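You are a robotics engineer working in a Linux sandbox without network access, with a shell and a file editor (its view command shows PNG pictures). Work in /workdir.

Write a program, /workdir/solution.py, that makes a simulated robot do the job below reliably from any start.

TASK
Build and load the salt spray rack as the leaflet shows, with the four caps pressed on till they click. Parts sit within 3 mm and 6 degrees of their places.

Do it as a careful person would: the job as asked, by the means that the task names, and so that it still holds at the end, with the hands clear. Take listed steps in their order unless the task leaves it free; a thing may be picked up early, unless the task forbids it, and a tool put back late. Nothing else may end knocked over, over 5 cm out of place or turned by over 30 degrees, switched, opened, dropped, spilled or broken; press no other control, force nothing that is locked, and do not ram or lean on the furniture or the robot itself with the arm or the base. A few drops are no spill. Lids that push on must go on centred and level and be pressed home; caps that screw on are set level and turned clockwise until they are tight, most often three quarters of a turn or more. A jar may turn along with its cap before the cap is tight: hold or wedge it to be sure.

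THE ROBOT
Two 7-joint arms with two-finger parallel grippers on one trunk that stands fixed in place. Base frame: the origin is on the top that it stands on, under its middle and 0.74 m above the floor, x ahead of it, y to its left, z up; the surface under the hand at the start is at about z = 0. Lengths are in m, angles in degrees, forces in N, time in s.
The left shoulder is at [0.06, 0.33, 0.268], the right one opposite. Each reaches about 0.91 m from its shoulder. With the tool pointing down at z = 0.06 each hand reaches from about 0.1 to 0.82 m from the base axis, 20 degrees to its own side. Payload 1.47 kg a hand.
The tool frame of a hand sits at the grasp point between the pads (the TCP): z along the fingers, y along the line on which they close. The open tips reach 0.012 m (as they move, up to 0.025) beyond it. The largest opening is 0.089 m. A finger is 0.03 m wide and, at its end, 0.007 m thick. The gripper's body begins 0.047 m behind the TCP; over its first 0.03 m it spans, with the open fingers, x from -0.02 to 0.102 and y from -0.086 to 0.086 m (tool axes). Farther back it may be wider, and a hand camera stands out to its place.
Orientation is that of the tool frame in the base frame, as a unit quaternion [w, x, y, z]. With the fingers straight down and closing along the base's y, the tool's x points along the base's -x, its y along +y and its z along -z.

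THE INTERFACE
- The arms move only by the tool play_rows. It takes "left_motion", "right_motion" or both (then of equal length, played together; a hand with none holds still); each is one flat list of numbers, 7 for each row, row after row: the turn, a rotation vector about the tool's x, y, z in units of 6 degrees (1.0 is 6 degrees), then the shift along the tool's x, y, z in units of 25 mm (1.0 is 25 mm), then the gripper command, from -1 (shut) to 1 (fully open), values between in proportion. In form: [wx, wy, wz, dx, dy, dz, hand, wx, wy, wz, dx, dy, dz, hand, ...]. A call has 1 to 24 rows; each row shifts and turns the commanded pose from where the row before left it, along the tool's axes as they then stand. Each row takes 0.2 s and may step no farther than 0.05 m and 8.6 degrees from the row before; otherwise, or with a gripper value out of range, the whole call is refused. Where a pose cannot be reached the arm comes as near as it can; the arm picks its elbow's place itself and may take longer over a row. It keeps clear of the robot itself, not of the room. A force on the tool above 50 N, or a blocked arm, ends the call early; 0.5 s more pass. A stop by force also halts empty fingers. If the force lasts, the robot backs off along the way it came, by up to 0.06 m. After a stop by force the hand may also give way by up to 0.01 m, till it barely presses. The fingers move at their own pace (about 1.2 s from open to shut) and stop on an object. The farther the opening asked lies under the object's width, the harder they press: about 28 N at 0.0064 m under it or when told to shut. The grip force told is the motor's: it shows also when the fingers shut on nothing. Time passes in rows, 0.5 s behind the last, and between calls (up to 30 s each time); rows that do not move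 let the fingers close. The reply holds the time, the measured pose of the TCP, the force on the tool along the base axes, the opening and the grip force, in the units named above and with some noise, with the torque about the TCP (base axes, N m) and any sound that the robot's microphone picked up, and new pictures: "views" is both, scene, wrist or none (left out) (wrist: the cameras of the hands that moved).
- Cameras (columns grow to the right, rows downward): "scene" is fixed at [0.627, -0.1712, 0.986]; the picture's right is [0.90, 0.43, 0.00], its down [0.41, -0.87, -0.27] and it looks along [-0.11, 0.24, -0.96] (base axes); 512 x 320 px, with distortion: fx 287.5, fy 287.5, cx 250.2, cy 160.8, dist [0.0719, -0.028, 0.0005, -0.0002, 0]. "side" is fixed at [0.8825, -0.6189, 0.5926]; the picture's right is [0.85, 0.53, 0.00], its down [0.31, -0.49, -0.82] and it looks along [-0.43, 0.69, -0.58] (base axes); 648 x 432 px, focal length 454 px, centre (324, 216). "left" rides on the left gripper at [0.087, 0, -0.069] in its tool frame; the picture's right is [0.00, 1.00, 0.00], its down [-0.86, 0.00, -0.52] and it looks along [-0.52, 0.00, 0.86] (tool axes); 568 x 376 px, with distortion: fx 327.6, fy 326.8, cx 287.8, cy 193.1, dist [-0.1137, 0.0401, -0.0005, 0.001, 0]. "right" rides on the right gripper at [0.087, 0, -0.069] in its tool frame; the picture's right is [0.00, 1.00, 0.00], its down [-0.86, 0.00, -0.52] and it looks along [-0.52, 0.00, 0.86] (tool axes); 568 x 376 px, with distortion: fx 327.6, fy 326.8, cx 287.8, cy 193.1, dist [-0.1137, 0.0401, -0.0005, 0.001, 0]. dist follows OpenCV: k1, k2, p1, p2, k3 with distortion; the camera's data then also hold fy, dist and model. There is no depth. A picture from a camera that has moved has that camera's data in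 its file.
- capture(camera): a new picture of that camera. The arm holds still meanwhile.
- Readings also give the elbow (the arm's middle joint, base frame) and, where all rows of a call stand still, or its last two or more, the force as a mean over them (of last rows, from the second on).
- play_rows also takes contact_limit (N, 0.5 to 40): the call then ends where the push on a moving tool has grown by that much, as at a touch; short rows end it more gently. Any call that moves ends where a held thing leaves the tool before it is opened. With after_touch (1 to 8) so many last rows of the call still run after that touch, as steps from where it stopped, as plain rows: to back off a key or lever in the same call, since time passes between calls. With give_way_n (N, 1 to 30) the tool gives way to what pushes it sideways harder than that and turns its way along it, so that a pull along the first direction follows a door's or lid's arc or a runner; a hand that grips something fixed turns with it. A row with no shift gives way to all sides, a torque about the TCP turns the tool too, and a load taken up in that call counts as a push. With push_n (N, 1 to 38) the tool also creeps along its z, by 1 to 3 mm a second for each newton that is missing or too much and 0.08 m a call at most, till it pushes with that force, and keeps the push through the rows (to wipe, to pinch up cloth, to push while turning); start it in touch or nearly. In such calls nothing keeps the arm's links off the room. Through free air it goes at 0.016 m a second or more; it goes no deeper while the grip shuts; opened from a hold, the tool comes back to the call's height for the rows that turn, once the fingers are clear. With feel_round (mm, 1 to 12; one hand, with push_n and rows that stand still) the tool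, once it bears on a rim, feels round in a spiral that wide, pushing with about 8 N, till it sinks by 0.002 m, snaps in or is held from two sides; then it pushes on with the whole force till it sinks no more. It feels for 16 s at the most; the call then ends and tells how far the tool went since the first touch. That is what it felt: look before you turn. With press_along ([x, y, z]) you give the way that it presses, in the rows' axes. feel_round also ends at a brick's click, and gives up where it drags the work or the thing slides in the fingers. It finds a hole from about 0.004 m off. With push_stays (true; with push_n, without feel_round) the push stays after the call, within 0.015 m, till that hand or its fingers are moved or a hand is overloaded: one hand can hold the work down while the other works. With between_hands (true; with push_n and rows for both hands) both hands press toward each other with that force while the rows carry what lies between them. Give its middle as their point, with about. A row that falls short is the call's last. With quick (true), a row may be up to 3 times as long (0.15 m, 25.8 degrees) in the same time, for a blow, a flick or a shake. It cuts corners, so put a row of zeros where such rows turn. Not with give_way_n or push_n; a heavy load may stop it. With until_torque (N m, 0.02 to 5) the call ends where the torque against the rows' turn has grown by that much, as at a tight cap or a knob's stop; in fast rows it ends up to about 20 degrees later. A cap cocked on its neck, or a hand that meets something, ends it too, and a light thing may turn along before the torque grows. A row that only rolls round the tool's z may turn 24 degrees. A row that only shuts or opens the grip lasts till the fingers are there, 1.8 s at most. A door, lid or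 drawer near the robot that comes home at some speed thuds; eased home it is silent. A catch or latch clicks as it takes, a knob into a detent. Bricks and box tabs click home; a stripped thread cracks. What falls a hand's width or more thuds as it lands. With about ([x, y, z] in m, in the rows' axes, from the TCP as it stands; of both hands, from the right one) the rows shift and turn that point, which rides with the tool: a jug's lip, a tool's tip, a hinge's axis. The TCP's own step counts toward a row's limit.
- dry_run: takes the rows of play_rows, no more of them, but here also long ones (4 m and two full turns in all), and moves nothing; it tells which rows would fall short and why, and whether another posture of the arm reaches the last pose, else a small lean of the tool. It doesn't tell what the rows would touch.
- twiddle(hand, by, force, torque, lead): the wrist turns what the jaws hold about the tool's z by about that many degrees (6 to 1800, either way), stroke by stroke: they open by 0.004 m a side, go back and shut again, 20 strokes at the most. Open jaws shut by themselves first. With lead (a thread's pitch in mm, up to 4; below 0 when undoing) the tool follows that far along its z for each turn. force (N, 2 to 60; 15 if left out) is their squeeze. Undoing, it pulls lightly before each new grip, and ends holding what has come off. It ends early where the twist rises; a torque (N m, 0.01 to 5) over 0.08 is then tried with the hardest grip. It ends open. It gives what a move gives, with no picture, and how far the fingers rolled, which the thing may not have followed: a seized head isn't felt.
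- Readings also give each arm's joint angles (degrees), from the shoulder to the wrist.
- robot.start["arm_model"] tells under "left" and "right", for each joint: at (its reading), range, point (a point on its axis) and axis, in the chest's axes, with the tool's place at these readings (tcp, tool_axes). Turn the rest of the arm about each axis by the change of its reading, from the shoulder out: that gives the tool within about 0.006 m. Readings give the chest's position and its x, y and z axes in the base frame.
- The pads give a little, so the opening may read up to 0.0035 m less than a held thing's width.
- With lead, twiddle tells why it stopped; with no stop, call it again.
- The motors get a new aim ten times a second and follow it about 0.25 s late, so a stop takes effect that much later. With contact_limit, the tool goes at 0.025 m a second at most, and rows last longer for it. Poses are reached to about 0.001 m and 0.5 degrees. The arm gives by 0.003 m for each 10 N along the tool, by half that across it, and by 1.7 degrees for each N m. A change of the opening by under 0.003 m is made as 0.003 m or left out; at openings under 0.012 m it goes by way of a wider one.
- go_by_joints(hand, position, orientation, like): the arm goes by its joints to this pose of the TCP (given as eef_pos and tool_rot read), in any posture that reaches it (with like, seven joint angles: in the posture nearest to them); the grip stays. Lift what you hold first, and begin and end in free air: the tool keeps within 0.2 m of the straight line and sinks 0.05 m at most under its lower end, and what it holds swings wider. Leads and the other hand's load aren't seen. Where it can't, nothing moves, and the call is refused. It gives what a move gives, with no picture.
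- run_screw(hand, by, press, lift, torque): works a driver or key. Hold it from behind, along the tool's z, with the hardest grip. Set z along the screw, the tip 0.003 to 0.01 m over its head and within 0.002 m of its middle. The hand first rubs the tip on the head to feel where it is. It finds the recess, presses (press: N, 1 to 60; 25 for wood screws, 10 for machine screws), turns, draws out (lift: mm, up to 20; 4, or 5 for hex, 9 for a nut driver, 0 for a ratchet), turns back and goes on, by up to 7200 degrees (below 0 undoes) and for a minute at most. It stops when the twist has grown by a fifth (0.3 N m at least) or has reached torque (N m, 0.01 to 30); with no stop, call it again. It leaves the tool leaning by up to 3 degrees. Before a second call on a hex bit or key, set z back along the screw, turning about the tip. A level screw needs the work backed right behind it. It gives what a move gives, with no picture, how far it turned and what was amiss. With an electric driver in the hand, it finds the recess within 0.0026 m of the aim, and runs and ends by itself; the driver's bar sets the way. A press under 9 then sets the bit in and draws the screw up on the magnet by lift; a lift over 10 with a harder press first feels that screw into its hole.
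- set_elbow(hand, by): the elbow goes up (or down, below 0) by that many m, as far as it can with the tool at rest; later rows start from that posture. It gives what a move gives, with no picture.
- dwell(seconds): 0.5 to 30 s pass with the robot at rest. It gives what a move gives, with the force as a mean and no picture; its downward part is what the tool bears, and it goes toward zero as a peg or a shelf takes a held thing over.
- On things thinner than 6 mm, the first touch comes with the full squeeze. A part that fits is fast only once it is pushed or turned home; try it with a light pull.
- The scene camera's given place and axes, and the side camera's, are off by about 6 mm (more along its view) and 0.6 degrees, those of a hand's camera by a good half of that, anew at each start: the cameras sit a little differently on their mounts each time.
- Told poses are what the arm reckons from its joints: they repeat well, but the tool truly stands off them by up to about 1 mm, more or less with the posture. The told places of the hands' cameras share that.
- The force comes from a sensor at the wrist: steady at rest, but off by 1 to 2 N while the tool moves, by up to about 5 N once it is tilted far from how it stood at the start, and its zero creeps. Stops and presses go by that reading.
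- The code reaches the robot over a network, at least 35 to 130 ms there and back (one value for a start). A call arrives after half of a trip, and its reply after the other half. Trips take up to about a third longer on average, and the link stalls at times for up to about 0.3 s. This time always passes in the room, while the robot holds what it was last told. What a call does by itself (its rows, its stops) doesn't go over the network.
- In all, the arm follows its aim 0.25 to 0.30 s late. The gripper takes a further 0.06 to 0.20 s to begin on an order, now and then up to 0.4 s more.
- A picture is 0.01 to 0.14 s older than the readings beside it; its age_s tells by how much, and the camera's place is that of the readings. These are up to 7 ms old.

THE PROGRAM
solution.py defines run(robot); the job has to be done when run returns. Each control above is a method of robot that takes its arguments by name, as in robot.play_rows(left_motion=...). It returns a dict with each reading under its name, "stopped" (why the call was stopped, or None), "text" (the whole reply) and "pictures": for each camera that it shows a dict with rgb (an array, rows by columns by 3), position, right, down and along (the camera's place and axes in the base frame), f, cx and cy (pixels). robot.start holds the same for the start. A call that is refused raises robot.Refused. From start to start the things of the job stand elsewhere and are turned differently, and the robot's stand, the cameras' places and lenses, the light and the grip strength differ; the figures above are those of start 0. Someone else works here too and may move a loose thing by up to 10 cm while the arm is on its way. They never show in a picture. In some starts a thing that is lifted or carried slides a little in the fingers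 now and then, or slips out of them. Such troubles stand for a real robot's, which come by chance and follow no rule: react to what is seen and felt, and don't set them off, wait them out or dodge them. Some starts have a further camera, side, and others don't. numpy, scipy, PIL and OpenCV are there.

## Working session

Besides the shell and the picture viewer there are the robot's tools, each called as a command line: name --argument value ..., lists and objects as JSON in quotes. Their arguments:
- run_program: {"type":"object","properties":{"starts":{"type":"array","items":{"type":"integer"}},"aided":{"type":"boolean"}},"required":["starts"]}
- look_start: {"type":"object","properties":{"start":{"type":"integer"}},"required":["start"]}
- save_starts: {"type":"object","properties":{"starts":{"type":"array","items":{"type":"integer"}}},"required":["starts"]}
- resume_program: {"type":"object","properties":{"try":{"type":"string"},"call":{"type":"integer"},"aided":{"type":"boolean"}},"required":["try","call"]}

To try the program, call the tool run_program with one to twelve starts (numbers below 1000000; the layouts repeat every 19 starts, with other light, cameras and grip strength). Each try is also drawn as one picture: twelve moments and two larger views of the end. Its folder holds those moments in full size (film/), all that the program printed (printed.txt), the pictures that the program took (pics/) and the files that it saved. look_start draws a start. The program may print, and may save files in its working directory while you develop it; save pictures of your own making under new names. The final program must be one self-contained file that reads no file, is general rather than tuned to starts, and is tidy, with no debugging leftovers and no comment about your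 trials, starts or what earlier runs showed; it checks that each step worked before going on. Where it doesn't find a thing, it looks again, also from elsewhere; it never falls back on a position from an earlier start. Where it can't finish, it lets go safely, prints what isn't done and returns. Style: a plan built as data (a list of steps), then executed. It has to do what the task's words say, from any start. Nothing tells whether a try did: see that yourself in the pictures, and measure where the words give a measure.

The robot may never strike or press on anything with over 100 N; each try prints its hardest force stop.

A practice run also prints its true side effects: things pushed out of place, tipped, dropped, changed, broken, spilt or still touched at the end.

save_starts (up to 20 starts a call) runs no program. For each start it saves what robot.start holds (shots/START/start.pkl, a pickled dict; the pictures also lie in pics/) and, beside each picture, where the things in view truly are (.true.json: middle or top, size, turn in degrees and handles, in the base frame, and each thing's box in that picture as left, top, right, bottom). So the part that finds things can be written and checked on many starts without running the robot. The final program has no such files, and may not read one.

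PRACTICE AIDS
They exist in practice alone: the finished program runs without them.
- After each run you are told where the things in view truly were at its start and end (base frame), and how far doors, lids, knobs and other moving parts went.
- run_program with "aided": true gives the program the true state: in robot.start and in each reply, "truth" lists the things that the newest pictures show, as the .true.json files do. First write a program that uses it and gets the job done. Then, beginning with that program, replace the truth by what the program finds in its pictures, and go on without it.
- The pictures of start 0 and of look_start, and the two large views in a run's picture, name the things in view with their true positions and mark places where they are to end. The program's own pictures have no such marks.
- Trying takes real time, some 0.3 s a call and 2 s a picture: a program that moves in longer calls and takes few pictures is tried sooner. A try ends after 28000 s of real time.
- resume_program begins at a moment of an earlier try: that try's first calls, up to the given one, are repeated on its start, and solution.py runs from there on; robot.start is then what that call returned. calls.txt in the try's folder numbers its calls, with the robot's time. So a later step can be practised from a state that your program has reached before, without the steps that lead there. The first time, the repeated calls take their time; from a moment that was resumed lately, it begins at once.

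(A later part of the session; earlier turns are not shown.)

run_program --starts '[228,231,238,243,232,241]'

```text
start 228: the program ran to its end; ended at 947 s after 746 calls; force stops 0; side effects: none; picture: runs/035_start228/film.png
truly, at the start (base frame, m): steel coupon middle [0.395, 0.3, 0.045], turned 90.0 degrees; rack post middle [0.405, -0.18, 0.058], turned 90.0 degrees; rack post middle [0.405, -0.245, 0.058], turned 90.0 degrees; rack post middle [0.475, -0.18, 0.058], turned 90.0 degrees; rack post middle [0.475, -0.245, 0.058], turned 90.0 degrees; hanging rail middle [0.553, 0.0, 0.023], turned 90.0 degrees; yellow zinc specimen bolt middle [0.421, 0.175, 0.04], turned 109.0 degrees; black oxide specimen bolt middle [0.656, 0.204, 0.03], turned -18.0 degrees; hanging rail middle [0.615, 0.0, 0.023], turned 90.0 degrees; yellow zinc specimen bolt middle [0.335, 0.24, 0.03], turned -120.0 degrees; black oxide specimen bolt middle [0.535, 0.302, 0.04], turned 54.0 degrees; post cap middle [0.675, -0.273, 0.009], turned 25.0 degrees; post cap middle [0.627, -0.214, 0.019], turned 8.0 degrees; post cap middle [0.431, -0.318, 0.019], turned 105.0 degrees; post cap middle [0.504, -0.306, 0.019], turned 44.0 degrees; rack base middle [0.44, 0.0, 0.029], turned 90.0 degrees
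truly, at the end (base frame, m): steel coupon middle [0.44, -0.001, 0.069], turned 90.0 degrees; rack post middle [0.395, -0.095, 0.068], turned 94.0 degrees; rack post middle [0.394, 0.095, 0.068], turned -118.0 degrees; rack post middle [0.486, -0.095, 0.068], turned 79.0 degrees; rack post middle [0.484, 0.095, 0.068], turned -162.0 degrees; hanging rail middle [0.395, 0.0, 0.099], turned 90.0 degrees; yellow zinc specimen bolt middle [0.485, -0.045, 0.084], turned 27.0 degrees; black oxide specimen bolt middle [0.486, 0.045, 0.084], turned 30.0 degrees; hanging rail middle [0.486, 0.0, 0.099], turned 90.0 degrees; yellow zinc specimen bolt middle [0.395, 0.045, 0.084], turned -30.0 degrees; black oxide specimen bolt middle [0.395, -0.045, 0.084], turned -30.0 degrees; post cap middle [0.486, -0.095, 0.113], turned 46.0 degrees; post cap middle [0.394, 0.095, 0.113], turned 100.0 degrees; post cap middle [0.395, -0.095, 0.113], turned 93.0 degrees; post cap middle [0.484, 0.095, 0.113], turned 72.0 degrees; blue t-shirt middle [0.288, -0.472, 0.044], its own corners (two of the hem, then the upper outer ends) [[0.28, -0.378, 0.003], [0.306, -0.482, 0.002], [0.159, -0.391, 0.012], [0.347, -0.403, 0.001]], the middle of its top edge [0.256, -0.582, 0.005], 12% lying open
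The rack is built and loaded.
calls 746 pics 112 t 946.8 real 1309 ['377:the cap left the fingers']

start 231: the program ran to its end; ended at 1093 s after 807 calls; force stops 0; side effects: none; picture: runs/035_start231/film.png
truly, at the start (base frame, m): steel coupon middle [0.345, 0.25, 0.045], turned 90.0 degrees; rack post middle [0.355, -0.23, 0.058], turned 90.0 degrees; rack post middle [0.355, -0.295, 0.058], turned 90.0 degrees; rack post middle [0.425, -0.23, 0.058], turned 90.0 degrees; rack post middle [0.425, -0.295, 0.058], turned 90.0 degrees; hanging rail middle [0.503, -0.05, 0.023], turned 90.0 degrees; yellow zinc specimen bolt middle [0.425, 0.13, 0.04], turned 90.0 degrees; black oxide specimen bolt middle [0.278, 0.263, 0.03], turned 173.0 degrees; hanging rail middle [0.565, -0.05, 0.023], turned 90.0 degrees; yellow zinc specimen bolt middle [0.618, 0.115, 0.03], turned -56.0 degrees; black oxide specimen bolt middle [0.452, 0.248, 0.04], turned -38.0 degrees; post cap middle [0.609, -0.246, 0.009], turned -12.0 degrees; post cap middle [0.614, -0.153, 0.009], turned -40.0 degrees; post cap middle [0.218, -0.353, 0.009], turned -162.0 degrees; post cap middle [0.613, -0.371, 0.011], turned 91.0 degrees; salt spray rack leaflet middle [0.193, -0.06, 0.133], turned 89.0 degrees
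truly, at the end (base frame, m): steel coupon middle [0.391, -0.051, 0.069], turned 90.0 degrees; rack post middle [0.345, -0.145, 0.068], turned 78.0 degrees; rack post middle [0.346, 0.045, 0.068], turned -116.0 degrees; rack post middle [0.436, -0.145, 0.068], turned 97.0 degrees; rack post middle [0.436, 0.045, 0.068], turned 92.0 degrees; hanging rail middle [0.345, -0.051, 0.099], turned 90.0 degrees; yellow zinc specimen bolt middle [0.345, -0.006, 0.084], turned 31.0 degrees; black oxide specimen bolt middle [0.345, -0.096, 0.084], turned 90.0 degrees; hanging rail middle [0.437, -0.05, 0.099], turned 90.0 degrees; yellow zinc specimen bolt middle [0.437, -0.094, 0.084], turned -150.0 degrees; black oxide specimen bolt middle [0.437, -0.005, 0.084], turned 29.0 degrees; post cap middle [0.345, -0.145, 0.113], turned -71.0 degrees; post cap middle [0.346, 0.045, 0.113], turned 99.0 degrees; post cap middle [0.436, -0.145, 0.113], turned -179.0 degrees; post cap middle [0.436, 0.045, 0.113], turned 165.0 degrees; blue t-shirt middle [0.238, -0.522, 0.044], its own corners (two of the hem, then the upper outer ends) [[0.23, -0.428, 0.003], [0.256, -0.532, 0.002], [0.109, -0.441, 0.012], [0.297, -0.453, 0.001]], the middle of its top edge [0.206, -0.632, 0.005], 12% lying open
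The rack is built and loaded.
calls 807 pics 119 t 1093.4 real 1910 ['251:the rail left the fingers']

start 238: the program ran to its end; ended at 906 s after 662 calls; force stops 0; side effects: none; picture: runs/035_start238/film.png
truly, at the start (base frame, m): steel coupon middle [0.345, 0.25, 0.045], turned 90.0 degrees; rack post middle [0.355, -0.23, 0.058], turned 90.0 degrees; rack post middle [0.355, -0.295, 0.058], turned 90.0 degrees; rack post middle [0.425, -0.23, 0.058], turned 90.0 degrees; rack post middle [0.425, -0.295, 0.058], turned 90.0 degrees; hanging rail middle [0.503, -0.05, 0.023], turned 90.0 degrees; yellow zinc specimen bolt middle [0.425, 0.13, 0.04], turned 90.0 degrees; black oxide specimen bolt middle [0.284, 0.298, 0.03], turned -142.0 degrees; hanging rail middle [0.565, -0.05, 0.023], turned 90.0 degrees; yellow zinc specimen bolt middle [0.586, 0.197, 0.04], turned 13.0 degrees; black oxide specimen bolt middle [0.365, 0.32, 0.03], turned -36.0 degrees; post cap middle [0.248, -0.306, 0.009], turned 82.0 degrees; post cap middle [0.619, -0.053, 0.009], turned 33.0 degrees; post cap middle [0.423, -0.376, 0.019], turned -152.0 degrees; post cap middle [0.517, -0.218, 0.019], turned 63.0 degrees; rack base middle [0.39, -0.05, 0.029], turned 90.0 degrees
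truly, at the end (base frame, m): steel coupon middle [0.39, -0.049, 0.069], turned -90.0 degrees; rack post middle [0.345, -0.145, 0.068], turned 93.0 degrees; rack post middle [0.345, 0.045, 0.068], turned -115.0 degrees; rack post middle [0.435, -0.145, 0.068], turned 97.0 degrees; rack post middle [0.435, 0.045, 0.068], turned -165.0 degrees; hanging rail middle [0.344, -0.05, 0.099], turned 90.0 degrees; yellow zinc specimen bolt middle [0.436, -0.096, 0.084], turned 90.0 degrees; black oxide specimen bolt middle [0.436, -0.005, 0.084], turned -90.0 degrees; hanging rail middle [0.436, -0.051, 0.099], turned 90.0 degrees; yellow zinc specimen bolt middle [0.344, -0.004, 0.084], turned -90.0 degrees; black oxide specimen bolt middle [0.344, -0.095, 0.084], turned -150.0 degrees; post cap middle [0.435, 0.045, 0.113], turned -163.0 degrees; post cap middle [0.435, -0.145, 0.113], turned 3.0 degrees; post cap middle [0.345, -0.145, 0.113], turned -152.0 degrees; post cap middle [0.345, 0.045, 0.113], turned -147.0 degrees; blue t-shirt middle [0.238, -0.522, 0.044], its own corners (two of the hem, then the upper outer ends) [[0.23, -0.428, 0.003], [0.256, -0.532, 0.002], [0.109, -0.441, 0.012], [0.297, -0.453, 0.001]], the middle of its top edge [0.206, -0.632, 0.005], 12% lying open
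The rack is built and loaded.
calls 662 pics 98 t 905.7 real 1248 []

start 243: the program ran to its end; ended at 964 s after 680 calls; force stops 0; side effects: none; picture: runs/035_start243/film.png
truly, at the start (base frame, m): steel coupon middle [0.345, 0.25, 0.045], turned 90.0 degrees; rack post middle [0.355, -0.23, 0.058], turned 90.0 degrees; rack post middle [0.355, -0.295, 0.058], turned 90.0 degrees; rack post middle [0.425, -0.23, 0.058], turned 90.0 degrees; rack post middle [0.425, -0.295, 0.058], turned 90.0 degrees; hanging rail middle [0.503, -0.05, 0.023], turned 90.0 degrees; yellow zinc specimen bolt middle [0.425, 0.13, 0.04], turned 90.0 degrees; black oxide specimen bolt middle [0.269, 0.213, 0.03], turned 120.0 degrees; hanging rail middle [0.565, -0.05, 0.023], turned 90.0 degrees; yellow zinc specimen bolt middle [0.336, 0.175, 0.04], turned -1.0 degrees; black oxide specimen bolt middle [0.273, 0.28, 0.03], turned -149.0 degrees; post cap middle [0.257, -0.354, 0.009], turned -44.0 degrees; post cap middle [0.625, -0.261, 0.009], turned 52.0 degrees; post cap middle [0.557, -0.334, 0.019], turned 0.0 degrees; post cap middle [0.62, -0.186, 0.009], turned 128.0 degrees; salt spray rack leaflet middle [0.182, -0.058, 0.133], turned 90.0 degrees
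truly, at the end (base frame, m): steel coupon middle [0.39, -0.05, 0.069], turned 90.0 degrees; rack post middle [0.345, -0.145, 0.068], turned 95.0 degrees; rack post middle [0.345, 0.045, 0.068], turned -121.0 degrees; rack post middle [0.435, -0.145, 0.068], turned 1.0 degrees; rack post middle [0.436, 0.045, 0.068], turned -166.0 degrees; hanging rail middle [0.345, -0.051, 0.099], turned 90.0 degrees; yellow zinc specimen bolt middle [0.436, -0.095, 0.084], turned 91.0 degrees; black oxide specimen bolt middle [0.346, -0.095, 0.084], turned -31.0 degrees; hanging rail middle [0.436, -0.051, 0.099], turned 90.0 degrees; yellow zinc specimen bolt middle [0.346, -0.006, 0.084], turned -91.0 degrees; black oxide specimen bolt middle [0.437, -0.006, 0.084], turned -91.0 degrees; post cap middle [0.436, 0.045, 0.113], turned -27.0 degrees; post cap middle [0.345, 0.045, 0.113], turned 106.0 degrees; post cap middle [0.345, -0.145, 0.113], turned -5.0 degrees; post cap middle [0.435, -0.145, 0.113], turned 131.0 degrees; blue t-shirt middle [0.238, -0.522, 0.044], its own corners (two of the hem, then the upper outer ends) [[0.23, -0.428, 0.003], [0.256, -0.532, 0.002], [0.109, -0.441, 0.012], [0.297, -0.453, 0.001]], the middle of its top edge [0.206, -0.632, 0.005], 12% lying open
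The rack is built and loaded.
calls 680 pics 100 t 963.8 real 1353 []

start 232: the program ran to its end; ended at 1080 s after 799 calls; force stops 0; side effects: none; picture: runs/035_start232/film.png
truly, at the start (base frame, m): steel coupon middle [0.395, 0.3, 0.045], turned 90.0 degrees; rack post middle [0.405, -0.18, 0.058], turned 90.0 degrees; rack post middle [0.405, -0.245, 0.058], turned 90.0 degrees; rack post middle [0.475, -0.18, 0.058], turned 90.0 degrees; rack post middle [0.475, -0.245, 0.058], turned 90.0 degrees; hanging rail middle [0.553, 0.0, 0.023], turned 90.0 degrees; yellow zinc specimen bolt middle [0.475, 0.18, 0.04], turned 90.0 degrees; black oxide specimen bolt middle [0.396, 0.215, 0.04], turned 146.0 degrees; hanging rail middle [0.615, 0.0, 0.023], turned 90.0 degrees; yellow zinc specimen bolt middle [0.3, 0.273, 0.03], turned -155.0 degrees; black oxide specimen bolt middle [0.657, 0.187, 0.03], turned 35.0 degrees; post cap middle [0.663, -0.3, 0.011], turned -99.0 degrees; post cap middle [0.541, -0.344, 0.019], turned 66.0 degrees; post cap middle [0.42, -0.336, 0.019], turned 103.0 degrees; post cap middle [0.683, -0.09, 0.009], turned 101.0 degrees; salt spray rack leaflet middle [0.244, -0.042, 0.133], turned 91.0 degrees
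truly, at the end (base frame, m): steel coupon middle [0.44, -0.001, 0.069], turned 90.0 degrees; rack post middle [0.395, -0.096, 0.068], turned 7.0 degrees; rack post middle [0.394, 0.094, 0.068], turned -134.0 degrees; rack post middle [0.486, -0.095, 0.068], turned 94.0 degrees; rack post middle [0.485, 0.095, 0.068], turned -165.0 degrees; hanging rail middle [0.395, -0.001, 0.099], turned 90.0 degrees; yellow zinc specimen bolt middle [0.486, -0.044, 0.084], turned 90.0 degrees; black oxide specimen bolt middle [0.395, -0.046, 0.084], turned 91.0 degrees; hanging rail middle [0.486, 0.0, 0.099], turned 90.0 degrees; yellow zinc specimen bolt middle [0.395, 0.045, 0.084], turned -30.0 degrees; black oxide specimen bolt middle [0.486, 0.045, 0.084], turned 90.0 degrees; post cap middle [0.485, 0.095, 0.113], turned 101.0 degrees; post cap middle [0.394, 0.094, 0.113], turned -114.0 degrees; post cap middle [0.395, -0.096, 0.113], turned 102.0 degrees; post cap middle [0.486, -0.095, 0.113], turned 112.0 degrees; blue t-shirt middle [0.288, -0.472, 0.044], its own corners (two of the hem, then the upper outer ends) [[0.28, -0.378, 0.003], [0.306, -0.482, 0.002], [0.159, -0.391, 0.012], [0.347, -0.403, 0.001]], the middle of its top edge [0.256, -0.582, 0.005], 12% lying open
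The rack is built and loaded.
calls 799 pics 119 t 1080.4 real 1454 ['602:the black bolt left the fingers']

start 241: the program ran to its end; ended at 1077 s after 833 calls; force stops 0; side effects: none; picture: runs/035_start241/film.png
truly, at the start (base frame, m): steel coupon middle [0.445, 0.2, 0.045], turned 90.0 degrees; rack post middle [0.455, -0.28, 0.058], turned 90.0 degrees; rack post middle [0.455, -0.345, 0.058], turned 90.0 degrees; rack post middle [0.525, -0.28, 0.058], turned 90.0 degrees; rack post middle [0.525, -0.345, 0.058], turned 90.0 degrees; hanging rail middle [0.603, -0.1, 0.023], turned 90.0 degrees; yellow zinc specimen bolt middle [0.525, 0.08, 0.04], turned 90.0 degrees; black oxide specimen bolt middle [0.642, 0.164, 0.04], turned 59.0 degrees; hanging rail middle [0.665, -0.1, 0.023], turned 90.0 degrees; yellow zinc specimen bolt middle [0.436, 0.081, 0.04], turned 166.0 degrees; black oxide specimen bolt middle [0.647, 0.23, 0.04], turned -145.0 degrees; post cap middle [0.733, -0.329, 0.009], turned 32.0 degrees; post cap middle [0.379, -0.366, 0.011], turned 89.0 degrees; post cap middle [0.451, -0.436, 0.019], turned 80.0 degrees; post cap middle [0.652, -0.427, 0.019], turned 109.0 degrees; salt spray rack leaflet middle [0.279, -0.113, 0.133], turned 92.0 degrees
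truly, at the end (base frame, m): steel coupon middle [0.49, -0.1, 0.069], turned 90.0 degrees; rack post middle [0.445, -0.195, 0.068], turned -12.0 degrees; rack post middle [0.445, -0.005, 0.068], turned -124.0 degrees; rack post middle [0.535, -0.005, 0.068], turned 121.0 degrees; rack post middle [0.536, -0.195, 0.068], turned 103.0 degrees; hanging rail middle [0.444, -0.1, 0.099], turned 90.0 degrees; yellow zinc specimen bolt middle [0.535, -0.145, 0.084], turned 90.0 degrees; black oxide specimen bolt middle [0.536, -0.055, 0.084], turned -150.0 degrees; hanging rail middle [0.536, -0.1, 0.099], turned 90.0 degrees; yellow zinc specimen bolt middle [0.444, -0.054, 0.084], turned 92.0 degrees; black oxide specimen bolt middle [0.445, -0.145, 0.084], turned 149.0 degrees; post cap middle [0.536, -0.195, 0.113], turned 34.0 degrees; post cap middle [0.535, -0.005, 0.113], turned -18.0 degrees; post cap middle [0.445, -0.195, 0.113], turned 80.0 degrees; post cap middle [0.445, -0.005, 0.113], turned -72.0 degrees; blue t-shirt middle [0.338, -0.572, 0.044], its own corners (two of the hem, then the upper outer ends) [[0.33, -0.478, 0.003], [0.356, -0.582, 0.002], [0.209, -0.491, 0.012], [0.397, -0.503, 0.001]], the middle of its top edge [0.306, -0.682, 0.005], 12% lying open
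The rack is built and loaded.
calls 833 pics 123 t 1077.0 real 1459 ['596:the black bolt left the fingers']
```

```bash
cd /workdir && cat build.sh && wc -l src/*.py solution.py && ls runs | tail -20
```

```text
#!/bin/sh
# ./build.sh            dev build into solution.py ;  ./build.sh dev 'PY'  with extra python settings (RESUME, CALL, UNTIL, DROPS)
# ./build.sh final      clean solution.py ;  ./build.sh x  only tmp/sol.py
cd /workdir && cat src/[a-z]_*.py > tmp/sol.py
if [ "$1" = final ]; then cp tmp/sol.py solution.py; elif [ -z "$1" ] || [ "$1" = dev ]; then (cat tmp/sol.py; echo; echo "$2"; cat dev.py) > solution.py; fi
   148 src/a_geometry.py
   255 src/b_parts.py
   361 src/c_vision.py
   188 src/d_arm.py
   163 src/e_bench.py
   242 src/f_job.py
   482 src/g_build.py
  2000 solution.py
  3839 total
030_start217
030_start218
030_start219
030_start220
030_start221
031_start222
031_start223
031_start224
031_start225
031_start226
031_start227
032_start224
033_start224
034_start224
035_start228
035_start231
035_start232
035_start238
035_start241
035_start243
028: ring search + pop handling tested OK; leaflet overlap fix in. Next: unaided dev runs from start 210
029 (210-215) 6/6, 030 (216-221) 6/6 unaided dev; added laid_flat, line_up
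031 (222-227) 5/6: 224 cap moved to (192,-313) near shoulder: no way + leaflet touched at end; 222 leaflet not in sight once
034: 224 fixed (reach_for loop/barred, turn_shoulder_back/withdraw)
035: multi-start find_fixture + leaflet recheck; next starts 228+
```

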